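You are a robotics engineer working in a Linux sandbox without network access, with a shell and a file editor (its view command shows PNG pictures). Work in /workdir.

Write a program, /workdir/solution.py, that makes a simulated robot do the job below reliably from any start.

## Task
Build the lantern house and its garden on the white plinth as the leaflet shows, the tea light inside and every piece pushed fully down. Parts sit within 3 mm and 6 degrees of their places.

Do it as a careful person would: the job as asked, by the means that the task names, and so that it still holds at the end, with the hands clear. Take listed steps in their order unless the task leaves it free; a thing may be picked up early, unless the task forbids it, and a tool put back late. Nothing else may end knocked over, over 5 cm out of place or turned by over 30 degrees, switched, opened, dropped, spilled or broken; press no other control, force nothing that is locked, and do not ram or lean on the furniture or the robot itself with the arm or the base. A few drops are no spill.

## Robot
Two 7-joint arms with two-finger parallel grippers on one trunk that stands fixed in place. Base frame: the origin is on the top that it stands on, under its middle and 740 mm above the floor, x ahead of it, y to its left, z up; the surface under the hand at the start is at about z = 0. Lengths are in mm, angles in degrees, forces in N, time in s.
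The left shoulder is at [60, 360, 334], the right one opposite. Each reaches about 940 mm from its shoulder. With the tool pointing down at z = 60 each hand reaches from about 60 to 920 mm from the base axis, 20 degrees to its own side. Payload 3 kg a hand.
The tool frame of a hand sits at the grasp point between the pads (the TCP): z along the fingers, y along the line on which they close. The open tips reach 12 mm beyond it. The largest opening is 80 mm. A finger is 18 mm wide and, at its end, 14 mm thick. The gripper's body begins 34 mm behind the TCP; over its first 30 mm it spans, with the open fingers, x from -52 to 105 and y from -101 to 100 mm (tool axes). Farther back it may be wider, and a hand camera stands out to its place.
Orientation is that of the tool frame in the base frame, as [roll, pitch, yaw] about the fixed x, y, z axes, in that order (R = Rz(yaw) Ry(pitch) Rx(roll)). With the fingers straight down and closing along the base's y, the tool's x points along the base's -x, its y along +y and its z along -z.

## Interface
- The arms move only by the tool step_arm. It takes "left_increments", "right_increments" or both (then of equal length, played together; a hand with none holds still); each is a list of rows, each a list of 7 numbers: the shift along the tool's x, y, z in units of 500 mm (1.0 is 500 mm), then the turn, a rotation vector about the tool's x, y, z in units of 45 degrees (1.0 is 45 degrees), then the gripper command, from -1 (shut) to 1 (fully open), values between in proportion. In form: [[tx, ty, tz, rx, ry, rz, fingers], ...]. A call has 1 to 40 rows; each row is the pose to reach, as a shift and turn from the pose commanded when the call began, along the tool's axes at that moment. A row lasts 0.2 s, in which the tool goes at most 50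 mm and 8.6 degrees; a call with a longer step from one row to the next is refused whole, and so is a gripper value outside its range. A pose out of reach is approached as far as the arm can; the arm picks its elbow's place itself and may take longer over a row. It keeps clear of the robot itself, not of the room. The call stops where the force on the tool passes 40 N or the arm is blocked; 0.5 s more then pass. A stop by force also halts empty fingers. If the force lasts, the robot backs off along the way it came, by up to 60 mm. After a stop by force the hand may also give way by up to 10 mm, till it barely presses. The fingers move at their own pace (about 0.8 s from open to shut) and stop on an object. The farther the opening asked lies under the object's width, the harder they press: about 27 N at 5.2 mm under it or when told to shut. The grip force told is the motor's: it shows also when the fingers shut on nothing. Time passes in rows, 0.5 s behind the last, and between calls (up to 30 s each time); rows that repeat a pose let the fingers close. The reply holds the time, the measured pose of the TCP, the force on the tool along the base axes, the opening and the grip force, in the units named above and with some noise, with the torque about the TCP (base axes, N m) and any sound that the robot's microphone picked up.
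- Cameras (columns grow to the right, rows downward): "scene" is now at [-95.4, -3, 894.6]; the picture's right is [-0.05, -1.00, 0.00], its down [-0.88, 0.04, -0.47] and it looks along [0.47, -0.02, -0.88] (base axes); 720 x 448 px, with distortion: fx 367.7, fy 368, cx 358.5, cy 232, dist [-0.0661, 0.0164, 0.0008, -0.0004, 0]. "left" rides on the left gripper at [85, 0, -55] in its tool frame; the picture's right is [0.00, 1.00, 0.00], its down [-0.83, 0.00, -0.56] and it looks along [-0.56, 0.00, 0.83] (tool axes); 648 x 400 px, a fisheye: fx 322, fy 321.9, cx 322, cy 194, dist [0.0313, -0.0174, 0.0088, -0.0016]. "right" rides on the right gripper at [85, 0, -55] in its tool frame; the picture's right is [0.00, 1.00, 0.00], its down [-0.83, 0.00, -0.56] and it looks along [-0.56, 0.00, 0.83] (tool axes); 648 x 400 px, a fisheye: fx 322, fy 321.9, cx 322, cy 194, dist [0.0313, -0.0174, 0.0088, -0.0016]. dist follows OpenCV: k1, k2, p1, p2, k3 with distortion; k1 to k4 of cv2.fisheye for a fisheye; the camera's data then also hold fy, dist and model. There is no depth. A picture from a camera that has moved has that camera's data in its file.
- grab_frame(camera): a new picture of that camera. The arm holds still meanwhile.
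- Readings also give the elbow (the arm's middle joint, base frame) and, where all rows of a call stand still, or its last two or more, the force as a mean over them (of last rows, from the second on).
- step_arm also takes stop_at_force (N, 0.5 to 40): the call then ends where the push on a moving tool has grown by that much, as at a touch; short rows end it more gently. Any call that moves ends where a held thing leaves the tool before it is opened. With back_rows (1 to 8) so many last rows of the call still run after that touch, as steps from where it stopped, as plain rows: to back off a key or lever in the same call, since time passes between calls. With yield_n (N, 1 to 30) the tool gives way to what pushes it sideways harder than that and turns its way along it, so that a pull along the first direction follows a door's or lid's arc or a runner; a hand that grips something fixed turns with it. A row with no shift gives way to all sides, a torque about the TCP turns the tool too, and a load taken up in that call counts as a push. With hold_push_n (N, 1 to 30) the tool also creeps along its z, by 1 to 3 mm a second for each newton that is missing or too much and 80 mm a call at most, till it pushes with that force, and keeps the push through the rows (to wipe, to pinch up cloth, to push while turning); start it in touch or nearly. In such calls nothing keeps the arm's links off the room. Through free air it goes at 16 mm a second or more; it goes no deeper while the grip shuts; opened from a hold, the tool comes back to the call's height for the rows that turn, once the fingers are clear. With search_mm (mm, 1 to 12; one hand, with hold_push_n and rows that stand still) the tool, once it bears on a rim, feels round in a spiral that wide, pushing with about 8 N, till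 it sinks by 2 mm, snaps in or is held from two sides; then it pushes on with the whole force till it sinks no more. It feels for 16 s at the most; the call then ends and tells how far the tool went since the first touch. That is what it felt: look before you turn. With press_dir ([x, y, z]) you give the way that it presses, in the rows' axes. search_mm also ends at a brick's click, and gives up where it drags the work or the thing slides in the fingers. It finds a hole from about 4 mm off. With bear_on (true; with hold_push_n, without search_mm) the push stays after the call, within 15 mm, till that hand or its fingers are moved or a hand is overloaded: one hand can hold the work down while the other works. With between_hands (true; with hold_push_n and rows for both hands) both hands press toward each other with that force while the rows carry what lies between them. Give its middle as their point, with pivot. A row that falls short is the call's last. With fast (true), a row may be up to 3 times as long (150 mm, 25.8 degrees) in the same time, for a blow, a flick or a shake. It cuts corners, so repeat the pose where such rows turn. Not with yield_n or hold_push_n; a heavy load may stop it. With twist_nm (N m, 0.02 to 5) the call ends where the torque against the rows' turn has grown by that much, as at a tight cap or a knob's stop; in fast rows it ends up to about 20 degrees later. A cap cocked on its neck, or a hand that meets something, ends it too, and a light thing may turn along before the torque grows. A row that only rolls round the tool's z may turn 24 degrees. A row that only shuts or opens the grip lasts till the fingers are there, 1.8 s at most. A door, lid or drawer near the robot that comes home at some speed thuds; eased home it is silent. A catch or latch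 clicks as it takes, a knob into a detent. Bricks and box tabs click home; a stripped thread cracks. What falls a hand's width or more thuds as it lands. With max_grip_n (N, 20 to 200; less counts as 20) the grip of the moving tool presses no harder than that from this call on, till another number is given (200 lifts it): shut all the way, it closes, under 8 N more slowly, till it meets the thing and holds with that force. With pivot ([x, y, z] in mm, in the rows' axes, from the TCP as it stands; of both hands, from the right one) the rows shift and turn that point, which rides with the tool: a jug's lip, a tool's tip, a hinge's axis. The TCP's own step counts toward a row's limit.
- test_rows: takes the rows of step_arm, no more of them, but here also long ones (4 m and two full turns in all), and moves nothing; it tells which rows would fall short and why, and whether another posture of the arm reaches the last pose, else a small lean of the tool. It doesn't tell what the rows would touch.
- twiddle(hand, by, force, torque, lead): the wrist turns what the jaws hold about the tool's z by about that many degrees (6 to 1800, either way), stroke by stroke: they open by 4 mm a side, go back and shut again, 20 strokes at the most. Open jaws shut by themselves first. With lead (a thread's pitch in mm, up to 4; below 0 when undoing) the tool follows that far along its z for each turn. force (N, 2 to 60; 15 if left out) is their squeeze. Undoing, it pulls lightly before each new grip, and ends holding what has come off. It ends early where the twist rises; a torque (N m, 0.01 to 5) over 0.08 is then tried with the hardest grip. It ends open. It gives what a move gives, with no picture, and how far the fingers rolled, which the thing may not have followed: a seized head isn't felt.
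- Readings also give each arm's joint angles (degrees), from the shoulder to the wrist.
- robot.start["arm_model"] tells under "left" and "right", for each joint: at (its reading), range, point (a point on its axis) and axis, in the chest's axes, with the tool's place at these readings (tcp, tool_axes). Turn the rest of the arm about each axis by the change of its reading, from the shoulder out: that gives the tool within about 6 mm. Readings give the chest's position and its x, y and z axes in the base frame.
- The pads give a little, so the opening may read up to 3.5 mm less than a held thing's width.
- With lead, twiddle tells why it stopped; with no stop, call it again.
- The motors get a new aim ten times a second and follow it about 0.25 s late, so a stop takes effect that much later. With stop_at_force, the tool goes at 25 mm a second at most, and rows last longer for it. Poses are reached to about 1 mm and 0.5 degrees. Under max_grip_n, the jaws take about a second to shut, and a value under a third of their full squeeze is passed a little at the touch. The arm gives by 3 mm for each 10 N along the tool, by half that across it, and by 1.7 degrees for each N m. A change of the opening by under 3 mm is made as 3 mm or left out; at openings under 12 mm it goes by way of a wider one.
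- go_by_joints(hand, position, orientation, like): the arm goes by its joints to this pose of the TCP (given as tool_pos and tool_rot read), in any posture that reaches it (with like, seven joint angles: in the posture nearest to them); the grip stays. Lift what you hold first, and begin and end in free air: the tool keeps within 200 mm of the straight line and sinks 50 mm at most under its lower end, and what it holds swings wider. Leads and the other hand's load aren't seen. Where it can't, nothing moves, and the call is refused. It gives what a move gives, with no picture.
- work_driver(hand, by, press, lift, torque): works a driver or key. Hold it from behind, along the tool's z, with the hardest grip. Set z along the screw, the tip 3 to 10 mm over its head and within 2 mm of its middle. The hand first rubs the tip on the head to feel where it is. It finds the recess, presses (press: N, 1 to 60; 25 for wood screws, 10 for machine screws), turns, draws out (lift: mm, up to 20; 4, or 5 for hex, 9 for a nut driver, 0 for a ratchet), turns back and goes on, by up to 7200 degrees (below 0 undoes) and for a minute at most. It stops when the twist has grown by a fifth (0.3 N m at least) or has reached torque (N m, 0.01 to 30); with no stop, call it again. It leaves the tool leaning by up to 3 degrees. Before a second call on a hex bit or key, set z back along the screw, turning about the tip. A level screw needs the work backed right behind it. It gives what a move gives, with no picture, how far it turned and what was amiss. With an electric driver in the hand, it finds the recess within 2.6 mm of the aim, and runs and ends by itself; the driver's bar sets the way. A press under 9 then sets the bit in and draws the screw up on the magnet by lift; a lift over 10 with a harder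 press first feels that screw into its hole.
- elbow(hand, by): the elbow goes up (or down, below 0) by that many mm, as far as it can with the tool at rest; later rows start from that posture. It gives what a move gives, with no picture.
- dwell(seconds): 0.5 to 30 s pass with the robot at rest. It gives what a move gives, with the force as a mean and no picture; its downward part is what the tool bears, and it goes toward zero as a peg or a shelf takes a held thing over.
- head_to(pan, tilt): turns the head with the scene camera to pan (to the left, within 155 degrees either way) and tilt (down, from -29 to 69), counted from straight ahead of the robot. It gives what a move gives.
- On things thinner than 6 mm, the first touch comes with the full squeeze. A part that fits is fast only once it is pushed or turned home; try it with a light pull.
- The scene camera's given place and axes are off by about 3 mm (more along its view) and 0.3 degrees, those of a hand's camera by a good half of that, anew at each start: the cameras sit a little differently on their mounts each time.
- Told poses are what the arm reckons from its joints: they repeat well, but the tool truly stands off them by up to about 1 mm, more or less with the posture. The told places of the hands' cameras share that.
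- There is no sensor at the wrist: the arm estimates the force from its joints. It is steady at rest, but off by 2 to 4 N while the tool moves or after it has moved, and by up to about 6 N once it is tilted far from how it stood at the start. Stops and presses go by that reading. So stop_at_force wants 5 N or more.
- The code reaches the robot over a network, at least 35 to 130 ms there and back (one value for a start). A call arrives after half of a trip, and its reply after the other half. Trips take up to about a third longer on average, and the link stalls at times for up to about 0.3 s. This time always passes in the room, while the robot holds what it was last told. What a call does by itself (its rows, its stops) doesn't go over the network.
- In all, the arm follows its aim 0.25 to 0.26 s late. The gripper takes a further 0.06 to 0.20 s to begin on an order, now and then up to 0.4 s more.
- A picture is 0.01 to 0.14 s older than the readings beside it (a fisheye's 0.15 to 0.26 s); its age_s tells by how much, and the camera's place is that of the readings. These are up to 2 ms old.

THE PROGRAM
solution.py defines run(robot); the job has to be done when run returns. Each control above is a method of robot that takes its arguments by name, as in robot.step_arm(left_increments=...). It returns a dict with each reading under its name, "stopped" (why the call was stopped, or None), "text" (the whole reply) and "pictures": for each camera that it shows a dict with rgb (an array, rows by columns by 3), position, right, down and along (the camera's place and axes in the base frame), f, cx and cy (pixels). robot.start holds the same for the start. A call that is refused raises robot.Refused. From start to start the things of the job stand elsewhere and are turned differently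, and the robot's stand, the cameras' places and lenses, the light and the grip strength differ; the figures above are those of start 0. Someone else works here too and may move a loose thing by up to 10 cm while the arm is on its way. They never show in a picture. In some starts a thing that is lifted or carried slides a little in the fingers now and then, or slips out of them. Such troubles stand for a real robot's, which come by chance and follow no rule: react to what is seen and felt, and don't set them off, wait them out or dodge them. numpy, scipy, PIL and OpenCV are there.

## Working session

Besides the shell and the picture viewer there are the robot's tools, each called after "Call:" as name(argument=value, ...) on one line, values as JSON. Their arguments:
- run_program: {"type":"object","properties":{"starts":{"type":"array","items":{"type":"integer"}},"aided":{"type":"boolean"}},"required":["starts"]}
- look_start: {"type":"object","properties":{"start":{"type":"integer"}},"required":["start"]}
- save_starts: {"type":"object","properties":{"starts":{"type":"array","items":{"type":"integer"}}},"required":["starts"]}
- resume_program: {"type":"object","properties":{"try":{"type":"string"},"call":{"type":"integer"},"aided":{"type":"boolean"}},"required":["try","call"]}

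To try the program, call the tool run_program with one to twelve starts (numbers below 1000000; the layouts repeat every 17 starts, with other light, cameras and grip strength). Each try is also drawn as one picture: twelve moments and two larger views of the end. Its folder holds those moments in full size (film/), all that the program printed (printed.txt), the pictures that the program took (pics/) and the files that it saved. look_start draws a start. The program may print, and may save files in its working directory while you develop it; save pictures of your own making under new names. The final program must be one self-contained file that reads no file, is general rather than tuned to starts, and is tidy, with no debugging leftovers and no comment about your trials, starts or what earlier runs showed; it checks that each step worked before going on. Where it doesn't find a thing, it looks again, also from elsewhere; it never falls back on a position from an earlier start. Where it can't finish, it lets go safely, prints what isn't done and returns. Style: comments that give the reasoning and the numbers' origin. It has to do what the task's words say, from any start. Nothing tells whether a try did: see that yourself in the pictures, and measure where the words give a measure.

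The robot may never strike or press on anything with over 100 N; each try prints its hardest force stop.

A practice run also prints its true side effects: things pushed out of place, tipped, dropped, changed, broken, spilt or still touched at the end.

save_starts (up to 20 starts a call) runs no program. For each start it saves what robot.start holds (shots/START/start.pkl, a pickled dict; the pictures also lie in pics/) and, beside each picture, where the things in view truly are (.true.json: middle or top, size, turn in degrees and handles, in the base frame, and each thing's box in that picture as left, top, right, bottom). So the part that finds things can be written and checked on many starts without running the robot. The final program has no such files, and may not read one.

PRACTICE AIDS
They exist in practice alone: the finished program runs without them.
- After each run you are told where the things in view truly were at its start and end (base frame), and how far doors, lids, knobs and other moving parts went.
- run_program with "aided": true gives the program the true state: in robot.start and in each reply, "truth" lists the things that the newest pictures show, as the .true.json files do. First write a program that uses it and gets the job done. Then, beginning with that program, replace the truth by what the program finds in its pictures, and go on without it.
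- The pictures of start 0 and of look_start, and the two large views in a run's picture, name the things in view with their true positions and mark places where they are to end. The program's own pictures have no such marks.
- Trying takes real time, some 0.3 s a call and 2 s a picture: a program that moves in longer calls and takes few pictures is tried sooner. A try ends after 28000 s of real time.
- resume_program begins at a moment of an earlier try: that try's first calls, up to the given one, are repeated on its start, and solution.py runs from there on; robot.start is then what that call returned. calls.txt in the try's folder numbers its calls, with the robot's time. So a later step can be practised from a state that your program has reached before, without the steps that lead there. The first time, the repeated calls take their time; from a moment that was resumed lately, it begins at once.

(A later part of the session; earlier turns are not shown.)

```bash
cd /workdir/dev && cat c_room.py
```

```text
# ---------------------------------------------------------------------------
# The room: what stands where, and how it is found
# ---------------------------------------------------------------------------

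# Doubts about a pose: shift along x, y, z in mm, then turn about them in degrees.
ON_TABLE = (4, 4, 0.1, 0.03, 0.03, 2)
AT_REST = (4, 4, 1.5, 2, 2, 5)
ASKEW = (4, 4, 4, 6, 6, 6)
CELL = 4  # of the map of all that the arms can reach
GROUND = np.stack(np.meshgrid(np.arange(-100, 900, CELL), np.arange(-800, 800, CELL), [0], indexing="ij"), -1)[:, :, 0]


class Thing:
    def __init__(self, kind, base=None, place=None):
        self.kind, self.shape, self.name = kind, kind.shape, kind.name
        self.pose = None                      # None while it is lost
        self.base, self.place = base, place   # the board or plinth that it sits in, and where
        self.held = False

    @property
    def centre(self):
        return spot(self.pose, self.shape.centre)


class Room:
    def __init__(self):
        self.plinth, self.leaflet = Thing(PLINTH), Thing(LEAFLET)
        self.boards = [Thing(kind) for kind, _ in BOARDS]
        self.bases = [self.plinth, *self.boards, self.leaflet]
        self.parts = [Thing(kind, base, pose(x, y, 8, yaw=90))
                      for base, (_, holders) in zip(self.boards, BOARDS) for kind, x, y, _ in holders]
        self.parts += [Thing(kind) for kind in (ROOF, SNOWMAN, CHIMNEY, TEA_LIGHT)]
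        self.table = np.ones(GROUND.shape[:2], bool)
        # Until the table has been seen, the hands keep above the tallest thing, the leaflet.
        self.floor, self.wall = 280.0, np.inf

    def known(self, but=()):
        return [thing for thing in self.bases + self.parts if thing.pose is not None and thing not in but]

    def riders(self, base):
        return [part for part in self.parts if part.base is base]

    def points(self):
        return np.vstack([MAST] + [apply(thing.pose, thing.shape.sparse) for thing in self.known() if not thing.held])

    def fine_points(self, but, place, radius):
        points = np.vstack([MAST] + [apply(thing.pose, thing.shape.dense) for thing in self.known([but])])
        return points[norm(points - place, axis=1) < radius]

    def inside(self, points):
        """How far points are above the table and short of the wall behind it."""
        return np.minimum(points[..., 2] - self.floor, self.wall - points[..., 0])

    def on_table(self, points):
        cell = np.clip((points[..., :2] - GROUND[0, 0, :2]) / CELL + 0.5, 0, np.array(self.table.shape) - 1).astype(int)
        return self.table[cell[..., 0], cell[..., 1]]

    def settled(self, thing, poses, at_rest):
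        """The poses raised out of the table, the boards and the plinth; at rest, also lowered onto them."""
        corners = apply(poses, thing.shape.corners)
        ground = np.zeros(corners.shape[:2])
        for base, top in zip(self.bases, (18, 8, 8)):
            if base.pose is not None and thing in self.parts:
                over = np.abs(apply(inverse(base.pose), corners)) < base.shape.corners.max(0)
                ground[over[..., 0] & over[..., 1]] = top
        poses[:, 2, 3] -= (corners[..., 2] - ground).min(1, initial=np.inf if at_rest else 0)
        return poses

    def backdrops(self, views, without):
        return [Drawing(view, self, self.known(without)) for view in views]

    def find_table(self, view):
        """The table is the hull of the large blue areas; the wall stands at its far edge."""
        pixels = view.project(GROUND)
        blue = view.match[(*view.camera.index(pixels), MATERIALS.index("table"))]
        blue = cv2.GaussianBlur(blue * ((pixels > 0) & (pixels < view.camera.size)).all(-1), (0, 0), 2) > 0.6
        _, labels, stats, _ = cv2.connectedComponentsWithStats(cv2.morphologyEx(np.uint8(blue), cv2.MORPH_OPEN, np.ones((9, 9))))
        large = (labels > 0) & (stats[labels, cv2.CC_STAT_AREA] * CELL ** 2 > 150 ** 2)
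        if not large.any():
            raise Trouble("the table is not in sight")
        hull = cv2.convexHull(cv2.findNonZero(np.uint8(large)))
        self.table = cv2.fillConvexPoly(np.zeros(large.shape, np.uint8), hull, 1) > 0
        self.wall = GROUND[self.table.sum(1) * CELL > 600, 0, 0].max(initial=500)

    def seeds(self, kind, backdrops, heights):
        """Places over the table where the kind's colours show and nothing known explains them, the likeliest first."""
        places, votes = GROUND[:, :, None] + np.outer(heights, [0, 0, 1]), 0
        blur = max(kind.shape.radius / 2.5, 14) / CELL
        for backdrop in backdrops:
            view = backdrop.view
            index = view.camera.index(view.project(places))
            visible = self.table[..., None] & (backdrop.depth[index] > norm(places - view.eye, axis=-1) - 20)
            rival = backdrop.match(index)
            signs = [visible * np.maximum(view.match[(*index, MATERIALS.index(name))] - rival, 0) for name in kind.telltales]
            # A patch of the kind's size counts, a much wider one does not.
            blobs = [cv2.GaussianBlur(sign, (0, 0), blur) - cv2.GaussianBlur(sign, (0, 0), 2.5 * blur) for sign in signs]
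            votes = votes + np.prod(np.maximum(blobs, 0) + 0.002, 0).reshape(visible.shape) ** (1 / len(signs))
        places, votes, seeds = places[self.table].reshape(-1, 3), votes[self.table].ravel(), []
        for _ in range(4):
            seeds.append(places[votes.argmax()])
            votes[norm(places[:, :2] - seeds[-1][:2], axis=1) < kind.shape.radius + 15] = 0
        return seeds

    def guesses(self, thing, patches, backdrops, at_rest):
        """The likeliest few, unlike each other, of many ways that the thing could lie round the seeds."""
        kind, count = thing.kind, 900 if at_rest else 6000
        steps, guesses = RANDOM.normal(size=(count, 6)) * (5 + kind.shape.radius / 7), []
        if at_rest:
            steps[:, 3:] = np.linspace([0, 0, -180], [0, 0, 180], count)
            rests = np.array([pose(roll=roll, pitch=pitch) for roll, pitch in kind.rests])[np.arange(count) % len(kind.rests)]
            seeds = zip(self.seeds(kind, backdrops, [min(kind.shape.centre[2] + 4, 25)]), (4, 2, 2, 1))
        else:
            steps[:, 3:] = Rotation.from_quat(RANDOM.normal(size=(count, 4))).as_rotvec(degrees=True)
            rests, seeds = np.eye(4), zip(self.seeds(kind, backdrops, range(10, 140, 18)), (10, 2))
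        for seed, share in seeds:
            poses, chosen = pose(*seed) @ twist(steps) @ rests @ pose(*-kind.shape.centre), []
            poses = self.settled(thing, poses, at_rest)
            gains = patches.gain(poses, backdrops) - ~self.on_table(poses[:, :3, 3])
            for i in np.argsort(-gains)[:60]:
                if len(chosen) < share and all(kind.apart(poses[i], other)[1] > 45 for other in chosen):
                    chosen.append(poses[i])
            guesses += chosen
        return guesses

    def locate(self, thing, views, anywhere=False):
        """Gives a thing the pose that fits the views best, near its last one or anywhere, and tells how well it fits."""
        riders, last, loose = self.riders(thing), thing.pose, thing in self.parts
        backdrops = self.backdrops(views, [thing] + riders)
        shapes = [(thing.shape, np.eye(4))] + [(rider.shape, rider.place) for rider in riders]
        patches, results = Patches(shapes, 450), []

        def consider(guess, spread=None, at_rest=True):
            if spread:
                guess = climb(patches, backdrops, guess, pose(*spot(guess, thing.shape.centre)), spread,
                              lambda poses: self.settled(thing, poses, at_rest))
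            thing.pose = guess
            self.carry_riders(thing)
            doubt = (AT_REST if at_rest else ASKEW) if loose else ON_TABLE
            verdict = fit([backdrop.with_things(riders) for backdrop in backdrops],
                          {thing: (pose(*thing.centre), doubt)})[thing]
            if any(twin.kind is thing.kind and norm(twin.centre - thing.centre) < 4 for twin in self.known([thing])):
                verdict.edges = 0
            results.append((verdict.merit + 10 * patches.gain(thing.pose, backdrops) / len(views), verdict, thing.pose))
            results.sort(key=lambda result: (not result[1].good, -result[0]))

        def unsure():
            return not results[0][1].good or results[0][1].edges < 0.75

        shift = 3 + thing.shape.radius / 15
        if last is not None:
            consider(last if loose else pose(*last[:2, 3], yaw=heading(last)))
            if unsure():
                consider(last, (5, 5, 0, 0, 0, 3), not loose)
        if anywhere:
            tilt = 12 * (thing.shape.radius < 45) + 4 * loose  # a part may lie over a board's edge
            for guess in self.guesses(thing, Patches(shapes, 160), backdrops, at_rest=True):
                consider(guess, (shift, shift, 0, tilt, tilt, 12))
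            if loose and len(views) > 1 and unsure():  # one that has fallen may lean on anything
                for guess in self.guesses(thing, Patches(shapes, 160), backdrops, at_rest=False):
                    consider(guess, (shift, shift, shift, 14, 14, 14), at_rest=False)
                for _, _, guess in results[:3]:
                    consider(guess, (3, 3, 3, 6, 6, 6), at_rest=False)
            if thing.kind in (PLINTH, CHIMNEY):  # these look much alike when turned
                consider(results[0][2] @ pose(yaw=180 / thing.kind.turns))
        self.results = results  # DEV
        _, verdict, thing.pose = results[0]
        if thing.kind.turns > 2:  # a round part that lies is gripped from its x side
            thing.pose = frame(thing.pose[:3, 3], thing.pose[:3, 2], [0.05, 0, 1])
        self.carry_riders(thing)
        return verdict

    def remeasure(self, thing, views):
        """Tells whether a thing is about where it was, and refines its pose if so."""
        last = thing.pose
        found = self.locate(thing, views).good
        thing.pose = thing.pose if found else last
        self.carry_riders(thing)
        return found

    def carry_riders(self, base):
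        for rider in self.riders(base):
            rider.pose = None if base.pose is None else base.pose @ rider.place
```

```bash
cd /workdir/dev && cat d_motion.py
```

```text
# ---------------------------------------------------------------------------
# The arms: kinematics, clearance and motion
# ---------------------------------------------------------------------------

KEEP_OFF = 9  # the robot halts a hand 9 to 30 mm short of the balls that stand for its links here


def hand_boxes(opening):
    """The hand as boxes (low corner, high corner) in the tool frame.

    The outer bounds are the gripper's stated ones; how they split into body,
    side box and camera is measured in a side view of the hand.
    """
    half = opening / 2
    return np.array([
        [[-9.5, half, -8], [9.5, half + 15, 12]], [[-9.5, -half - 15, -8], [9.5, -half, 12]],      # tips
        [[-10.5, half + 2, -34], [10.5, half + 27, -8]], [[-10.5, -half - 27, -34], [10.5, -half - 2, -8]],
        [[-22, -102, -104], [22, 102, -34]],     # body
        [[-52, -22, -86], [-22, 22, -40]],       # box on the body's back
        [[62, -22, -90], [112, 22, -36]],        # camera
        [[22, -12, -106], [90, 12, -62]],        # its bracket
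        [[-62, -62, -160], [62, 62, -104]]], float)  # flange and its knob


def box_gap(boxes, points, enough=15):
    """The least distance from any of the points to any of the boxes, counted up to what is enough."""
    points = np.ascontiguousarray(points.T)
    low, high = boxes[:, 0, :, None], boxes[:, 1, :, None]
    points = np.compress(((points > low.min(0) - enough) & (points < high.max(0) + enough)).all(0), points, 1)
    beyond = np.maximum(np.maximum(low - points, points - high), 0)
    return np.sqrt((beyond ** 2).sum(1).min(initial=enough ** 2))


def box_points(boxes, spacing):
    """Points on the surfaces of boxes."""
    clouds = []
    for low, high in np.asarray(boxes, float):
        steps = [np.linspace(a, b, int(np.ceil((b - a) / spacing)) + 1) for a, b in zip(low, high)]
        grid = np.stack(np.meshgrid(*steps), -1).reshape(-1, 3)
        clouds.append(grid[((grid == low) | (grid == high)).any(1)])
    return np.vstack(clouds)


# The head's foot, bracket and mast, as the hand cameras see them from the side.
MAST_BOXES = np.array([[[-60, -60, 0], [60, 60, 60]], [[-140, -48, 60], [82, 48, 112]],
                       [[-80, -35, 112], [25, 35, 400]], [[-170, -60, 400], [-10, 60, 950]]])
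MAST = box_points(MAST_BOXES, 12)


def box_shape(boxes):
    return Shape([face for low, high in boxes for face in prism(
        oblong(*(low + high)[:2] / 2, *(high - low)[:2]), low[2], high[2], "unknown")], 50)


# The robot's own parts, as they hide things in a picture.
MAST_SHAPE, FINGER_SHAPE = box_shape(MAST_BOXES[:3]), box_shape(hand_boxes(0)[[0, 2]])
BODY_SHAPE, HAND_SHAPE = box_shape(hand_boxes(0)[4:5]), box_shape(hand_boxes(0)[4:])
DISC_SHAPE = Shape(prism(circle(0, 0, 1, 14), -1, 0, "unknown")[:1])


class Chain:
    """Kinematics of one arm, for many postures at once, from robot.start["arm_model"]."""

    def __init__(self, model, chest):
        self.at = np.array(model["at"])
        self.low, self.high = np.array(model["range"]).T
        self.point = apply(chest, model["point"])
        self.axis = unit(np.array(model["axis"]) @ chest[:3, :3].T)
        self.tool = chest @ frame(model["tcp"], np.array(model["tool_axes"][2]), model["tool_axes"][0])
        self.skew = np.cross(np.eye(3), self.axis[:, None])
        # The links as balls (link, centre, radius). The forearm's slim half runs on the arm's inner side.
        shoulder, _, upper, elbow, wrist, _, flange = self.point
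        inner = -self.axis[5] * np.sign(shoulder[1])
        back = self.axis[4] * np.sign(self.axis[4] @ (elbow - wrist))
        balls = [(0, shoulder - [0, 0, drop], radius) for drop, radius in ((310, 100), (240, 78), (170, 68), (100, 72))]
        balls += [(0, shoulder + side * self.axis[1], 68) for side in (-65, 0, 65)]
        balls += [(2, shoulder + share * (upper - shoulder), 68) for share in (0.3, 0.55, 0.8)]
        balls += [(3, elbow + side * self.axis[3], 65) for side in (-50, 50)]
        balls += [(4, wrist + along * back + out * inner, radius) for along, out, radius in (
            (320, 0, 62), (230, 0, 62), (150, 50, 55), (75, 85, 48), (0, 75, 58), (0, 0, 55))]
        balls += [(5, flange - up * self.tool[:3, 2], 55) for up in (55, 100, 140)]
        self.ball_link, self.ball_centre, self.ball_radius = (np.array(column) for column in zip(*balls))

    def links(self, postures):
        """How each link has moved from the model's posture (n x 7 x 4 x 4)."""
        angle = np.radians(np.atleast_2d(postures) - self.at)[..., None, None]
        turn = np.eye(3) + np.sin(angle) * self.skew + (1 - np.cos(angle)) * (self.skew @ self.skew)
        links = np.zeros(turn.shape[:2] + (4, 4))
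        links[..., :3, :3], links[..., 3, 3] = turn, 1
        links[..., :3, 3] = self.point - (turn @ self.point[..., None])[..., 0]
        for joint in range(1, 7):
            links[:, joint] = links[:, joint - 1] @ links[:, joint]
        return links

    def tools(self, postures):
        return self.links(postures)[:, 6] @ self.tool

    def balls(self, postures):
        links = self.links(postures)[:, self.ball_link]
        return (links[..., :3, :3] @ self.ball_centre[..., None])[..., 0] + links[..., :3, 3]

    def solve(self, goal, postures, rounds):
        """Damped least squares from each posture; gives the postures and which of them reach the goal."""
        for _ in range(rounds):
            links = self.links(postures)
            tools = links[:, 6] @ self.tool
            axes = (links[..., :3, :3] @ self.axis[..., None])[..., 0]
            points = (links[..., :3, :3] @ self.point[..., None])[..., 0] + links[..., :3, 3]
            # 300 mm of shift weigh as much as a radian of turn.
            jacobian = np.concatenate([np.cross(axes, tools[:, None, :3, 3] - points) / 300, axes], -1)
            turn = Rotation.from_matrix(goal[:3, :3] @ np.swapaxes(tools[:, :3, :3], 1, 2)).as_rotvec()
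            error = np.c_[(goal[:3, 3] - tools[:, :3, 3]) / 300, turn]
            if np.abs(error).max() < 1e-4:
                break
            for _ in range(2):  # the second pass does without the joints that press on a limit
                square = np.swapaxes(jacobian, 1, 2) @ jacobian + 1e-3 * np.eye(6)
                step = np.degrees(jacobian @ np.linalg.solve(square, error[..., None]))[..., 0]
                jacobian = jacobian * ~(((postures <= self.low + 1) & (step < 0))
                                        | ((postures >= self.high - 1) & (step > 0)))[..., None]
            step /= np.maximum(1, np.abs(step).max(1, keepdims=True) / 25)
            postures = np.clip(postures + step, self.low + 1, self.high - 1)
        return postures, norm(error, axis=1) < 2e-3

    def strain(self, postures):
        """A cost that grows near joint limits, with a stretched arm and with a twisted one."""
        room = np.minimum(postures - self.low, self.high - postures)
        return (np.exp(-room / 7).sum(1) * 6 + np.exp(-(postures[:, 3] - 30) / 10) * 4
                + np.clip((18 - postures[:, 5]) / 5, 0, 5) + (postures[:, 2] / 90) ** 2 + (postures[:, 4] / 140) ** 2)


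class Arm:
    """One arm: its readings, what it holds, and moves that keep clear of what the room holds."""

    def __init__(self, robot, name, room):
        self.robot, self.name, self.room = robot, name, room
        axes = np.array(robot.start["chest axes"])
        self.chain = Chain(robot.start["arm_model"][name], frame(robot.start["chest position"], axes[2], axes[0]))
        self.side = np.sign(self.chain.point[0, 1])
        self.other = None
        self.load = None       # the thing in the fingers
        self.hold = None       # its pose in the tool frame
        self.grip_width = 0.0  # its width between the pads
        self.claims = []       # postures that it is about to take
        self.missed = []       # poses that it has failed to reach; later plans shun them
        self.read(robot.start)
        self.opening = min(self.width, 80.0)  # as commanded
        camera = robot.start["pictures"][name]
        self.mount = inverse(self.tool) @ frame(camera["position"], np.array(camera["along"]), camera["right"])
        # Parked, the arm hides next to nothing of the table from the scene camera.
        self.parked = self.chain.solve(pose(380, 470 * self.side, 400, yaw=15 * self.side) @ DOWN,
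                                       np.array([[0.0, -10, 0, 125, 0, 60, 0]]), 40)[0][0]

    def read(self, reply):
        self.reply = reply
        self.tool = pose(*reply[self.name + "_tool_pos"], *reply[self.name + "_tool_rot"])
        self.posture = np.array(reply[self.name + "_joint angles"])
        self.force = np.array(reply[self.name + "_contact_force"])
        self.width = reply[self.name + "_width"]
        if self.load is not None:
            self.load.pose = self.tool @ self.hold

    @contextlib.contextmanager
    def supposing(self, **changes):
        """Plans made within take the arm to be in another state."""
        if "posture" in changes:
            changes["tool"] = self.chain.tools(changes["posture"])[0]
        before = {name: getattr(self, name) for name in changes}
        vars(self).update(changes)
        try:
            yield
        finally:
            vars(self).update(before)

    def call(self, control, **arguments):
        reply = control(**arguments)
        self.read(reply)
        self.other.read(reply)
        return reply["stopped"]

    def shapes(self, eye, own_camera):
        """The arm as placed shapes for a drawing; each ball of the links is a disc that faces the eye."""
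        shapes = [(BODY_SHAPE if own_camera else HAND_SHAPE, self.tool)]
        shapes += [(FINGER_SHAPE, self.tool @ pose(yaw=yaw) @ pose(y=self.width / 2)) for yaw in (0, 180)]
        for centre, radius in zip(self.chain.balls(self.posture)[0], 1.15 * self.chain.ball_radius):
            shapes.append((DISC_SHAPE, frame(centre, eye - centre, [1, 2, 3]) @ np.diag([radius] * 3 + [1])))
        return shapes

    # Straight moves

    def follow(self, goals, **options):
        """One row per pose; gives the reason if the call was stopped."""
        rows = [[*(between(self.tool, goal) / [500, 500, 500, 45, 45, 45]).tolist(), float(self.opening / 40 - 1)]
                for goal in goals]
        return self.call(self.robot.step_arm, **{self.name + "_increments": rows}, **options)

    def line(self, goal, pace=25.0, **options):
        """A straight move of at most pace mm and 6 degrees a row."""
        distance, angle = apart(self.tool, goal)
        count = int(min(39, max(distance / pace, angle / 6))) + 1
        step = between(self.tool, goal)
        return self.follow([self.tool @ twist(step * (i + 1) / count) for i in range(count)], **options)

    def move(self, goal, pace=25.0):
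        """A straight move through free air, checked."""
        self.check(goal, self.line(goal, pace))

    def check(self, goal, stopped):
        distance, angle = apart(self.tool, goal)
        if stopped or distance > 6 or angle > 3:
            self.missed += [] if stopped else [goal]
            raise Trouble(f"the {self.name} arm did not arrive ({stopped or 'out of reach'})")

    def fingers(self, opening, **options):
        self.opening = float(np.clip(opening, 0, 80))
        self.follow([self.tool], **options)

    def grips(self):
        """Whether the opening fits the held part: the pads give by up to 3.5 mm, and shut they read 0."""
        return max(0.8, self.grip_width - 4.5) < self.width < self.grip_width + 4

    def check_grip(self):
        if not self.grips():
            raise Trouble(f"the {self.load.name} has slipped out of the fingers")

    def forget_load(self):
        part, self.load = self.load, None
        part.held = False
        return part

    # Planned moves

    def obstacles(self):
        """Points on the room's things and the other hand, and the other arm's balls with their radii."""
        other = self.other
        postures = np.array([other.posture] + other.claims)
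        points = np.vstack([self.room.points(), *apply(other.chain.tools(postures), other.outline())])
        return cKDTree(points), np.vstack(other.chain.balls(postures)), np.tile(other.chain.ball_radius, len(postures))

    def hand_gap(self, tools, obstacles):
        """The free distance round the hand and its load in each pose."""
        tree, balls, radii = obstacles
        hand = apply(tools, self.outline())
        return np.min([tree.query(hand, distance_upper_bound=60)[0], self.room.inside(hand),
                       (distances(hand, balls) - radii).min(2) - KEEP_OFF], (0, 2))

    def body_gap(self, postures, obstacles):
        """The free distance round the links in each posture, and between the hand and the robot itself."""
        chain, (tree, theirs, their_radii) = self.chain, obstacles
        balls, radii = chain.balls(postures), chain.ball_radius
        hand = apply(chain.tools(postures), self.outline())
        moving, trunk, foot = chain.ball_link >= 2, chain.ball_link <= 2, chain.ball_link == 0
        near = np.min([tree.query(balls[:, moving], distance_upper_bound=130)[0], self.room.inside(balls[:, moving]),
                       (distances(balls[:, moving], theirs) - their_radii).min(2)], 0) - radii[moving]
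        # The forearm passes close by the arm's own foot in many good postures, so that gap counts fourfold.
        forearm = distances(balls[:, -7:-4], balls[:, foot]) - radii[-7:-4, None] - radii[foot]
        return np.min([near.min(1) - KEEP_OFF, 4 * forearm.min((1, 2)),
                       (distances(hand, theirs) - their_radii).min((1, 2)) - KEEP_OFF,
                       (distances(hand, balls[:, trunk]) - radii[trunk]).min((1, 2)) - KEEP_OFF,
                       (distances(balls[:, -4:], balls[:, trunk]) - radii[trunk]).min((1, 2)) - 55 - KEEP_OFF], 0)

    def clearance(self, postures, obstacles):
        return np.minimum(self.hand_gap(self.chain.tools(postures), obstacles), self.body_gap(postures, obstacles))

    def outline(self):
        """Points on the hand and its load, in the tool frame."""
        points = box_points(hand_boxes(self.width), 30)
        return points if self.load is None else np.vstack([points, apply(self.hold, self.load.shape.sparse)])

    def way_in(self, goals):
        """These poses, led in from straight above, from where the hand and its load have 28 mm of room."""
        above = np.array([raised(goals[0], height) for height in range(0, 181, 20)])
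        gaps = self.hand_gap(above, self.obstacles())
        top = np.argmax(gaps >= min(28, gaps.max() - 3))
        return list(above[top:0:-3]) + goals

    def best_posture(self, goals, margin=4.0):
        """(cost, posture at the first pose) for running straight through these poses; the cost may be endless."""
        chain, obstacles = self.chain, self.obstacles()
        if self.hand_gap(goals[0][None], obstacles)[0] < margin:
            return np.inf, None
        reach = goals[-1][:3, 3] - chain.point[0]
        seeds = [np.degrees(np.arctan2(reach[1], reach[0])) * chain.axis[0, 2], 10, 0, 125, 0, 50, -45]
        seeds = seeds + RANDOM.normal(size=(48, 7)) * [45, 30, 45, 20, 55, 25, 90]
        seeds[0] = self.posture
        # The last pose is the tightest, so the postures are found there and followed back.
        postures, reached = chain.solve(goals[-1], np.clip(seeds, chain.low, chain.high), 30)
        postures, costs = postures[reached], np.zeros(reached.sum())
        for goal in goals[::-1]:
            if len(postures):
                before = postures
                postures, free = chain.solve(goal, postures, 8)
                gaps = self.body_gap(postures, obstacles)
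                costs = np.maximum(costs, chain.strain(postures) + np.abs(postures - before).max(1) / 60
                                   + np.maximum(22 - gaps, 0) / 4)
                free &= gaps > (margin if goal is goals[0] else 0)
                postures, costs = postures[free], costs[free]
        if len(postures) == 0:
            return np.inf, None
        costs += np.abs(postures - self.posture).max(1) / 150
        costs += 4 * sum(max(apart(goal, missed)) < 25 for goal in goals for missed in self.missed)
        return costs.min(), postures[costs.argmin()]

    def route(self, goal):
        """Postures that lead to the goal posture along free, straight lines in joint space."""
        start, obstacles = self.posture, self.obstacles()
        ends = np.array([start, goal])
        end_gap, end_place = self.clearance(ends, obstacles), self.chain.tools(ends)[:, :3, 3]

        def free(postures):
            # 35 mm of room on the way; near an end no more than that end itself has.
            away = distances(self.chain.tools(postures)[:, :3, 3], end_place)
            needed = (np.minimum(0.75 * end_gap, 1.2 * end_gap) - 1 + away / 8).min(1)
            return self.clearance(postures, obstacles) > np.minimum(35, needed)

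        def open_way(a, b):
            way = np.linspace(a, b, int(np.abs(a - b).max() / 2.5) + 3)
            return free(way[2::6]).all() and free(way).all()

        if open_way(start, goal):
            return [goal]
        from_start, to_goal = [], []
        for spread in (12, 25, 45):
            vias = start + RANDOM.random((120, 1)) * (goal - start) + RANDOM.normal(size=(120, 7)) * spread
            vias = np.clip(vias, self.chain.low + 5, self.chain.high - 5)
            vias = vias[free(vias)]
            for via in vias[np.argsort(norm(vias - start, axis=1) + norm(vias - goal, axis=1))][:25]:
                first, second = open_way(start, via), open_way(via, goal)
                if first and second:
                    return [via, goal]
                from_start += [via] * int(first)
                to_goal += [via] * int(second)
            pairs = sorted(itertools.product(from_start, to_goal), key=lambda pair: norm(pair[0] - pair[1]))
            for first, second in pairs[:40]:
                if open_way(first, second):
                    return [first, second, goal]
        raise Trouble(f"the {self.name} arm finds no free way")

    def swing(self, posture):
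        """Goes by the joints, in pieces whose bow stays well inside what go_by_joints allows."""
        start = self.posture
        way = self.chain.tools(np.linspace(start, posture, 9))
        places, goal = way[:, :3, 3], way[-1]
        bow = norm(places - np.linspace(places[0], places[-1], 9), axis=1).max()
        if bow < 130 and places[:, 2].min() > places[[0, -1], 2].min() - 30:
            angles = Rotation.from_matrix(goal[:3, :3]).as_euler("xyz", degrees=True)
            try:
                stopped = self.call(self.robot.go_by_joints, hand=self.name, position=goal[:3, 3].tolist(),
                                    orientation=angles.tolist(), like=posture.tolist())
                return self.check(goal, stopped)
            except self.robot.Refused:
                print('REFUSED', self.name, start, posture, self.other.posture)  # DEV
                if np.abs(posture - start).max() < 20:  # over so short a piece, rows keep the posture too
                    return self.check(goal, self.follow(way[1:]))
        self.swing((start + posture) / 2)
        return self.swing(posture)

    def travel(self, posture):
        if np.abs(posture - self.posture).max() > 0.5:
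            for via in self.route(posture):
                self.swing(via)

    def rise(self):
        """Goes straight up out of whatever surrounds the hand."""
        way = self.way_in([self.tool])
        if len(way) > 1:
            self.line(way[0], 15)

    def park(self):
        if apart(self.tool, self.chain.tools(self.parked)[0])[0] > 20:
            self.rise()
            self.travel(self.parked)


def distances(first, second):
    """All distances between two sets of points (... x n x m)."""
    squares = (first ** 2).sum(-1)[..., None] + (second ** 2).sum(-1)[..., None, :]
    return np.sqrt(np.maximum(squares - 2 * first @ np.swapaxes(second, -1, -2), 0))
```

```bash
cd /workdir/dev && cat e_job.py
```

```text
# ---------------------------------------------------------------------------
# Planning: which arm takes a part, with which grip, and how it sets it in
# ---------------------------------------------------------------------------

STANDOFF = 55  # the hand camera has all of a part in sight from this far before the grip
HOVER = 30     # a part is measured this far above where it could first touch
LET_GO = 10    # how much wider than a part the fingers open to leave it


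@dataclass
class Way:
    """A straight run of one hand through some poses, and the posture that it begins in."""
    cost: float = np.inf
    posture: np.ndarray = None
    goals: list = None
    arm: Arm = None
    hold: np.ndarray = None  # the part's pose in the tool frame at the last pose
    width: float = 0.0
    opening: float = 0.0


def cheapest(ways):
    return min(ways, key=lambda way: way.cost, default=Way())


def tightness(points, opening, tools):
    """A cost for how near the hand comes to the points or the table in these poses."""
    boxes = hand_boxes(opening)
    boxes[:2, 1, 2] -= 3  # the ends of the tips may go right down to what a flat part lies on
    gap = min(box_gap(boxes, np.vstack(apply(inverse(tools), points))),
              apply(np.array(tools), box_points(boxes, 300))[..., 2].min())
    return np.inf if gap < 1.5 else max(0, 7 - gap) / 2


def way_to_take(arm, part, grip):
    ways = []
    points = arm.room.fine_points(part, part.centre, 260)
    for twin in part.kind.twins():
        tool = part.pose @ twin @ grip.tool
        if lean(tool @ DOWN) > 55:
            continue
        passed = [tool @ pose(z=-back) for back in (0, 15, 30, STANDOFF)] + [raised(tool, 20), raised(tool, 45)]
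        # 10 mm a side forgive any error of measurement; 4 mm still do where there is no room.
        tight, opening = min((tightness(points, grip.width + play, passed) + cost, grip.width + play)
                             for play, cost in ((20, 0), (8, 1)))
        if tight < np.inf:
            with arm.supposing(width=opening):
                goals = arm.way_in([tool @ pose(z=-STANDOFF), tool])
                cost, posture = arm.best_posture(goals)
            ways.append(Way(cost + tight + grip.cost + lean(tool @ DOWN) / 30, posture, goals, arm,
                            inverse(twin @ grip.tool), grip.width, opening))
    return cheapest(ways)


def way_to_seat(arm, part, hold, width, seat):
    ways, seat = [], arm.room.plinth.pose @ seat
    points = arm.room.fine_points(part, seat[:3, 3], 260)
    for twin in part.kind.twins():
        tool = seat @ twin @ inverse(hold)
        tight = tightness(points, width + LET_GO, [raised(tool, height) for height in (0, 20, 45)])
        if tight < np.inf:
            with arm.supposing(load=part, hold=hold, width=width):
                goals = arm.way_in([raised(tool, part.kind.entry + HOVER), tool])
                cost, posture = arm.best_posture(goals)
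            ways.append(Way(cost + tight, posture, goals, arm, hold @ inverse(twin), width))
    return cheapest(ways)


def ways_to_pass(giver, part, hold, width, seat):
    """The giver's way to a meeting in free air, and the taker's way to a grip that fits the seat."""
    taker, best = giver.other, (Way(), Way())
    giver_hand = box_points(np.vstack([hand_boxes(width), hand_boxes(width + LET_GO)[:4]]), 6)
    choices = []
    for grip, twin in itertools.product([grip for grip in part.kind.grips if grip.fits], part.kind.twins()):
        taken = hold @ twin @ grip.tool  # the taker's tool in the giver's frame
        passed = [taken @ pose(z=-back) for back in (0, 25, STANDOFF)] + [raised(taken, 25), raised(taken, STANDOFF)]
        gap = min(box_gap(hand_boxes(grip.width + 20), apply(inverse(tool), giver_hand)) for tool in passed)
        if gap > 3:
            choices.append((grip.cost + max(0, 12 - gap) / 3, grip, twin, taken))
    for cost, grip, twin, taken in sorted(choices, key=lambda choice: choice[0])[:6]:
        with giver.supposing(posture=giver.parked, load=None):
            cost += way_to_seat(taker, part, inverse(twin @ grip.tool), grip.width, seat).cost
        # Both hands slant down alike toward the meeting, each from its own side.
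        across = unit(taken[:3, 2] - [0, 0, 1])
        meeting = frame([0, 0, 0], across, -taken[:3, 2] - [-0.01, 0, 1])
        for yaw, roll in itertools.product((0, 35, -35), (0, 40, -40)):
            if cost + 2 < best[1].cost:
                place = pose(min(380, giver.room.leaflet.pose[0, 3] - 130), 0, 300, yaw=yaw)
                tool = place @ frame([0, 0, 0], np.array([0, giver.side, 0]), [0, 0, 1]) @ pose(yaw=roll) @ inverse(meeting)
                best = min(best, meet(giver, part, hold, width, tool, twin @ grip.tool, grip.width, cost),
                           key=lambda ways: ways[1].cost)
    return best


def meet(giver, part, hold, width, tool, grip, grip_width, cost):
    taker, goal = giver.other, tool @ hold @ grip
    with giver.supposing(load=part, hold=hold, width=width), taker.supposing(posture=taker.parked, width=grip_width + 20):
        given = Way(*giver.best_posture([tool, tool @ pose(z=-STANDOFF)], 30), [tool], giver)
        if given.cost == np.inf:
            return given, given
        with giver.supposing(posture=given.posture):
            goals = [goal @ pose(z=-STANDOFF - 50), goal @ pose(z=-STANDOFF), goal]
            taking, posture = taker.best_posture(goals, 15)
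    return given, Way(cost + given.cost + taking, posture, goals, taker, inverse(grip), grip_width, grip_width + 20)


def plan_pick(arms, part, seat):
    """The best way to take a part: so that it can be seated, or else so that it can be passed on."""
    best = Way()
    for direct in (True, False):
        for grip, arm in itertools.product(sorted(part.kind.grips, key=lambda grip: grip.cost), arms):
            if grip.cost + 1.5 < best.cost and (grip.fits or not direct):
                with arm.other.supposing(posture=arm.other.parked):
                    way = way_to_take(arm, part, grip)
                    if direct and way.cost < best.cost:
                        way.cost += way_to_seat(arm, part, way.hold, way.width, seat).cost
                if not direct:  # passing a part on is worth it only if all else is very tight
                    way.cost += 12
                    if way.cost + 4 < best.cost:
                        way.cost += ways_to_pass(arm, part, way.hold, way.width, seat)[1].cost
                    else:
                        continue
                best = cheapest([best, way])
    return best


# ---------------------------------------------------------------------------
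# Looking
# ---------------------------------------------------------------------------

# The pads fix a part's place across them and its turn against them; it can slide and swing between them.
IN_HAND = (4, 0.6, 4, 0.7, 6, 0.7)


class Eyes:
    def __init__(self, robot, room, arms):
        self.robot, self.room, self.arms = robot, room, arms
        self.cameras = {name: Camera(name, picture) for name, picture in robot.start["pictures"].items()}

    def look(self, *names):
        """Views of these cameras. The wait lets the arms settle and outlasts a picture's age."""
        self.arms[0].call(self.robot.dwell, seconds=0.5)
        views = []
        for name in names:
            picture = self.robot.grab_frame(camera=name)["pictures"][name]
            robot = [shape for arm in self.arms for shape in arm.shapes(picture["position"], arm.name == name)]
            views.append(View(self.cameras[name], picture, robot + [(MAST_SHAPE, np.eye(4))]))
        return views

    def aim(self, arm, points, ranges, slopes, dislike, thing=None):
        """Brings a hand camera to where it has the points in sight; dislike rates the direction toward it."""
        middle, other = points.mean(0), arm.other
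        points = points[::len(points) // 14 + 1]
        screens = cKDTree(np.vstack([self.room.fine_points(thing, middle, 450),
                                     apply(other.tool, box_points(hand_boxes(other.width), 6))]))
        choices = []
        for distance, slope, bearing in itertools.product(ranges, slopes, range(0, 360, 20)):
            toward = pose(pitch=-slope, yaw=bearing)[:3, 0]
            eye = middle + distance * toward
            sight = points[:, None] + unit(eye - points)[:, None] * np.arange(9, distance - 60, 6)[:, None]
            hidden = np.isfinite(screens.query(sight, distance_upper_bound=4.5)[0]).any(1).mean()
            cost = (dislike(toward) + 6 * hidden + distance / 100 + abs(slope - slopes[0]) / 20
                    + norm(eye[:2] - arm.chain.point[0, :2]) / 500)
            # With the picture upside down the hand is upright, and above the line of sight.
            choices.append((cost, frame(eye, -toward, np.cross(toward, [0, 0, 1])) @ inverse(arm.mount)))
        choices.sort(key=lambda choice: choice[0])
        gaps, best = arm.hand_gap(np.array([tool for _, tool in choices]), arm.obstacles()), Way()
        for (cost, tool), gap in zip(choices, gaps):
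            if gap > 30 and cost + 0.6 < best.cost:
                strain, posture = arm.best_posture([tool], 28)
                best = cheapest([best, Way(cost + strain / 2, posture)])
        if best.cost < np.inf:
            arm.travel(best.posture)
        return best.cost < np.inf

    def views_round(self, arm, thing, count, ranges, slopes, dislike=lambda toward: 0):
        """Views of a thing from up to so many sides."""
        views = []
        for _ in range(count):
            taken = [unit((view.eye - thing.centre)[:2]) for view in views]
            if self.aim(arm, apply(thing.pose, thing.shape.sparse), ranges, slopes,
                        lambda toward: dislike(toward) + sum(4 * max(0, unit(toward[:2]) @ old) for old in taken), thing):
                views += self.look(arm.name)
        return views

    def survey(self):
        """Clears the scene camera's view, finds everything and calibrates the cameras."""
        for arm in self.arms:
            arm.move(raised(arm.tool, max(0, 370 - arm.tool[2, 3])))
        for arm in self.arms:
            arm.travel(arm.parked)
        self.arms[0].call(self.robot.head_to, pan=0, tilt=63)
        scene = self.look("scene")
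        self.room.find_table(*scene)
        for base in self.room.bases:
            self.room.update(base, scene)
        self.sweep(self.room.bases, scene)
        self.room.floor = 120.0  # the loose parts are not known yet, but none is taller
        self.calibrate(scene)
        self.refresh()
        self.room.floor = 0.0

    def calibrate(self, views):
        """The plinth, seen from all round, tells how each camera sits on its mount."""
        plinth = self.room.plinth
        for arm in self.arms:
            views = views + self.views_round(arm, plinth, 3, (270, 310), (56, 66))
            arm.park()
        doubts = {camera: camera.doubt for camera in self.cameras.values()}
        doubts.update({view: np.array([0.5, 0.5, 0.5, 0.05, 0.05, 0.05]) for view in views})
        self.room.locate(plinth, views[1:])
        for _ in range(2):
            adjust(self.room.backdrops(views, [plinth]), {plinth: (plinth.pose, ON_TABLE)}, doubts)
        if not judge(plinth, self.room.backdrops(views, [plinth])).good:
            for camera in self.cameras.values():
                camera.correction = np.eye(4)
            raise Trouble("the views of the plinth do not agree")
        for camera in self.cameras.values():
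            camera.doubt = np.array([1, 1, 1, 0.1, 0.1, 0.1]) * (0.8 if camera.fisheye else 2)
        for base in self.room.bases[1:]:
            self.room.locate(base, views[:1])

    def refresh(self):
        """Checks from above that all is where it was, and seeks what is not."""
        for arm in self.arms:
            if arm.load is None:
                arm.park()
        scene = self.look("scene")
        things = self.room.bases + [part for part in self.room.parts if part.base is None and not part.held]
        for thing in things:
            self.room.update(thing, scene)
        self.sweep(things, scene)

    def sweep(self, things, views):
        """Looks over the table with the hand cameras, spot by spot, while any of these things is lost."""
        for x, y in ((200, 330), (420, -300), (420, 300), (200, -330), (380, 30), (160, -30), (560, -430), (560, 430)):
            lost = [thing for thing in things if thing.pose is None]
            if not lost:
                return
            arm, near = min(self.arms, key=lambda arm: (arm.load is not None, -arm.side * y)), list(views)
            for side in (1, -1):
                if self.aim(arm, np.array([[x, y, 30.0]]), (330, 420), (66, 78), lambda toward: 8 * side * toward[1]):
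                    near += self.look(arm.name)
            arm.park()
            for thing in lost:
                self.room.update(thing, near)
        for base in self.room.bases:
            if base.pose is None:
                raise Trouble(f"the {base.name} is not to be seen")

    def examine(self, part):
        """Measures a part from close by: in its holder from before its face, else from two sides."""
        room, normal = self.room, part.pose[:3, 1]
        for arm in sorted(self.arms, key=lambda arm: -arm.side * part.centre[1]):
            arm.other.park()
            if part.base is None:
                views = self.views_round(arm, part, 2, (200, 250, 300), (44, 56, 68))
            else:
                views = self.views_round(arm, part, 1, (200, 250, 300), (50, 62), lambda toward: -3 * abs(toward @ normal))
            if views:
                if part.base is not None:
                    room.locate(part.base, views)
                if room.locate(part, views, anywhere=part.base is None):
                    return views
                break
        if part.base is None or self.stayed(part.base):
            part.base = part.pose = None
        raise Trouble(f"the {part.name} is not where it was")

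    def stayed(self, base):
        before = base.pose
        self.refresh()
        return apart(before, base.pose)[0] < 3

    def measure_hold(self, arm, views, also=()):
        """Finds how the part lies in the fingers now, since it may have slid. Other things are fitted along."""
        part, results = arm.load, []
        backdrops = self.room.backdrops(views, [part, *also])
        patches, behind = Patches([(part.shape, np.eye(4))], 450), [backdrop.with_things(also) for backdrop in backdrops]
        for spread in (0, 1, 2.5):
            part.pose = arm.tool @ arm.hold
            if spread:
                part.pose = climb(patches, behind, part.pose, arm.tool, np.multiply(spread, (3, 0, 3, 0, 6, 0)))
            loose = {part: (arm.tool, IN_HAND), **{thing: (thing.pose, ON_TABLE) for thing in also}}
            results.append((fit(backdrops, loose)[part], part.pose))
            if results[-1][0].edges > 0.8:
                break
        verdict, part.pose = max(results, key=lambda result: result[0].merit)
        self.verdict = verdict  # DEV
        if not verdict.good:
            raise Trouble(f"the {part.name} is not to be made out in the fingers")
        arm.hold = inverse(arm.tool) @ part.pose


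# ---------------------------------------------------------------------------
# The job
# ---------------------------------------------------------------------------

class Job:
    def __init__(self, robot):
        self.robot, self.room = robot, Room()
        left, right = self.arms = [Arm(robot, name, self.room) for name in ("left", "right")]
        left.other, right.other = right, left
        self.eyes = Eyes(robot, self.room, self.arms)

    def open_steps(self):
        seated = self.room.riders(self.room.plinth)
        return [(kind, seat) for kind, seat in STEPS if not any(part.place is seat for part in seated)]

    def persist(self, action, tries):
        for remaining in reversed(range(tries)):
            try:
                return action()
            except (Trouble, self.robot.Refused) as trouble:
                if not remaining:
                    raise
                print(f"Trying again, as {trouble}.")

    def build(self):
        self.persist(self.eyes.survey, 3)
        while self.open_steps():
            self.persist(lambda: self.step(*self.open_steps()[0]), 8)
        for arm in self.arms:
            arm.park()

    def step(self, kind, seat):
        """Brings a part of this kind into its seat, from whatever state the last try has left."""
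        for arm in self.arms:
            if arm.load is not None and not arm.grips():
                arm.forget_load().pose = self.room.plinth.pose @ seat
        self.eyes.refresh()
        arm = next((arm for arm in self.arms if arm.load is not None), None) or self.pick(kind, seat)
        way = way_to_seat(arm, arm.load, arm.hold, arm.width, seat)
        if way.cost > 15 or lean(arm.hold @ DOWN) > 42:
            arm = self.pass_on(arm, seat)
            way = way_to_seat(arm, arm.load, arm.hold, arm.width, seat)
        self.put_in(way, seat)

    def pick(self, kind, seat):
        parts = [part for part in self.room.known() if part.kind is kind and part.base is not self.room.plinth]
        # One that has left its holder comes first, as it may lie in the way.
        for part in sorted(parts, key=lambda part: part.base is not None):
            views = self.eyes.examine(part)
            way = plan_pick(self.arms, part, seat)
            if way.cost < np.inf:
                break
        else:
            raise Trouble(f"no {kind.name} can be reached")
        arm, planned = way.arm, part.pose
        arm.other.park()
        self.approach(way)
        # Someone may have moved it while the arm was on its way.
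        last = self.eyes.look(arm.name)
        self.room.locate(part, views + last)
        verdict = judge(part, self.room.backdrops(last, [part]))
        self.last = verdict  # DEV
        if verdict.edges < 0.35 or kind.apart(planned, part.pose)[0] > 5:
            raise Trouble(f"the {part.name} has moved")
        self.take(way, part)
        arm.line(raised(arm.tool, 20), 5)
        arm.rise()
        arm.check_grip()
        return arm

    def approach(self, way):
        """Goes to a way's last pose but one."""
        if way.cost == np.inf:
            raise Trouble("there is no free way for the hand")
        if way.opening:
            way.arm.fingers(way.opening)
        way.arm.travel(way.posture)
        way.arm.move(way.goals[-2], 15)

    def take(self, way, part):
        arm, goal = way.arm, part.pose @ inverse(way.hold)
        start = arm.tool
        arm.move(goal @ pose(z=-35), 15)
        arm.line(goal, 5, stop_at_force=8)
        miss = between(goal, arm.tool)
        if norm(miss[:3]) > 3:
            arm.line(start, 10)
            raise Trouble(f"the fingers met something on their way to the {part.name}")
        arm.fingers(0)
        part.base, arm.grip_width = None, way.width
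        if not arm.grips():
            arm.fingers(way.opening)
            arm.line(start, 10)
            raise Trouble(f"the fingers missed the {part.name}")
        # Closing centres the part and squares it to the pads.
        arm.load, arm.hold, part.held = part, twist(-miss * [1, 0, 1, 0, 1, 0]) @ way.hold, True

    def pass_on(self, giver, seat):
        """Hands the part to the other arm, which takes it so that it fits its seat."""
        part, taker = giver.load, giver.other
        given, taken = ways_to_pass(giver, part, giver.hold, giver.width, seat)
        if taken.cost == np.inf:
            self.set_down(giver)
            raise Trouble(f"the {part.name} lay badly in the fingers")
        giver.travel(given.posture)
        giver.check_grip()
        self.approach(taken)
        views = self.eyes.look(giver.name, taker.name)
        try:
            giver.check_grip()
            self.eyes.measure_hold(giver, views)
            self.take(taken, part)
        except Trouble:
            taker.line(taken.goals[0], 15)
            raise
        giver.load = None
        giver.fingers(giver.width + LET_GO)
        giver.move(giver.tool @ pose(z=-STANDOFF), 10)
        taker.line(taker.tool @ pose(z=-STANDOFF), 15)
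        giver.travel(giver.parked)
        taker.check_grip()
        return taker

    def put_in(self, way, seat):
        self.approach(way)
        arm, plinth = way.arm, self.room.plinth
        part, arm.hold = arm.load, way.hold
        arm.check_grip()
        # The hand's own camera sees a plate only edge on, so the other hand's watches it from the side.
        with arm.supposing(claims=list(arm.chain.solve(way.goals[-1], arm.posture[None], 12)[0])):
            watched = self.eyes.aim(arm.other, apply(part.pose, part.shape.sparse), (250, 290, 340, 400), (28, 20, 38),
                                    lambda toward: -3 * min(abs(toward @ arm.tool[:3, 1]), 0.7), part)
        cameras = [arm.other.name, arm.name] if watched else [arm.name]
        for _ in range(3):
            views = self.eyes.look(*cameras)
            arm.check_grip()
            if not self.room.locate(plinth, views):
                raise Trouble("the plinth has moved")
            self.eyes.measure_hold(arm, views, [plinth])
            self.room.carry_riders(plinth)
            goal = plinth.pose @ seat @ inverse(arm.hold)
            if apart(goal, way.goals[-1])[0] > 12 or apart(goal, way.goals[-1])[1] > 5:
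                raise Trouble(f"the {part.name} has slid in the fingers")
            if self.insert(arm, goal, part.kind.entry):
                break
            arm.line(raised(arm.tool, way.goals[-2][2, 3] - arm.tool[2, 3]), 8)
        else:
            raise Trouble(f"the {part.name} does not go in")
        arm.forget_load()
        arm.fingers(arm.width + LET_GO)
        arm.line(raised(arm.tool, STANDOFF), 8)
        if not self.confirm(part, seat, self.eyes.look(*cameras)):
            arm.other.park()
            if not self.confirm(part, seat, self.eyes.views_round(arm, part, 3, (220, 270, 320), (40, 52, 64))):
                raise Trouble(f"the {part.name} does not sit in its place")
        arm.other.park()

    def insert(self, arm, goal, entry):
        """Lowers the part and pushes it home; tells whether it went all the way down."""
        down = (-goal[2, :3]).tolist()

        def height():
            return arm.tool[2, 3] - goal[2, 3]

        arm.move(raised(goal, entry + 15), 10)
        arm.move(raised(goal, entry + 3), 4)
        arm.line(goal, 4, stop_at_force=6)
        # The plinth slides from about 5 N on, so the part is pushed lightly till it is in.
        arm.follow([arm.tool] * 6, hold_push_n=5, press_dir=down)
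        if height() > 2.5:
            arm.follow([arm.tool] * 3, hold_push_n=10, search_mm=3, press_dir=down)
        if height() > 2.5:
            return False
        arm.follow([arm.tool] * 8, hold_push_n=15, press_dir=down)
        home = height() < 2.5
        arm.line(raised(arm.tool, 0.5), 1)
        return home

    def confirm(self, part, seat, views):
        """Checks the freed part against its seat, with a little less than the 3 mm and 6 degrees allowed."""
        plinth = self.room.plinth
        self.room.locate(plinth, views)
        part.pose = plinth.pose @ seat
        verdict = fit(self.room.backdrops(views, [part, plinth]),
                      {part: (pose(*part.centre), AT_REST), plinth: (plinth.pose, ON_TABLE)})[part]
        self.room.carry_riders(plinth)
        distance, angle = part.kind.apart(part.pose, plinth.pose @ seat)
        self.last = verdict, between(plinth.pose @ seat, part.pose)  # DEV
        if verdict.good and distance < 2.5 and angle < 5:
            part.base, part.place = plinth, seat
        part.pose = plinth.pose @ seat
        return part.base is plinth

    def set_down(self, arm):
        """Lays the part on the nearest free spot of the table and lets go of it."""
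        spots = GROUND[::10, ::10].reshape(-1, 3)
        spots = spots[np.all([self.room.on_table(spots + [x, y, 0]) for x, y in oblong(0, 0, 240, 240)], 0)]
        room = np.minimum(cKDTree(self.room.points()).query(spots)[0], 80)
        low = (apply(arm.tool, arm.outline()) - arm.tool[:3, 3])[:, 2].min()
        for place in spots[np.argsort(norm(spots - arm.tool[:3, 3], axis=1) - 20 * room)][:30]:
            goal = pose(*place - arm.tool[:3, 3] - [0, 0, low]) @ arm.tool
            cost, posture = arm.best_posture(arm.way_in([raised(goal, HOVER), goal]))
            if cost < np.inf:
                arm.travel(posture)
                arm.line(raised(goal, -5), 5, stop_at_force=6)
                arm.forget_load().pose = None
                arm.fingers(arm.width + 30)
                return arm.line(raised(arm.tool, STANDOFF), 8)
        raise Trouble("there is no room to lay the part down")

    def stand_back(self):
        """Lets go of whatever is held and takes the hands clear."""
        for arm in sorted(self.arms, key=lambda arm: arm.load is not None):
            with contextlib.suppress(Trouble, self.robot.Refused):
                if arm.load is not None and arm.grips():
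                    arm.rise()
                    self.set_down(arm)
                arm.park()


def run(robot):
    job = Job(robot)
    try:
        job.build()
        print("The lantern house and its garden are built.")
    except (Trouble, robot.Refused) as trouble:
        job.stand_back()
        print(f"Stopped, as {trouble}. Not done: {', '.join(kind.name for kind, _ in job.open_steps())}.")
```

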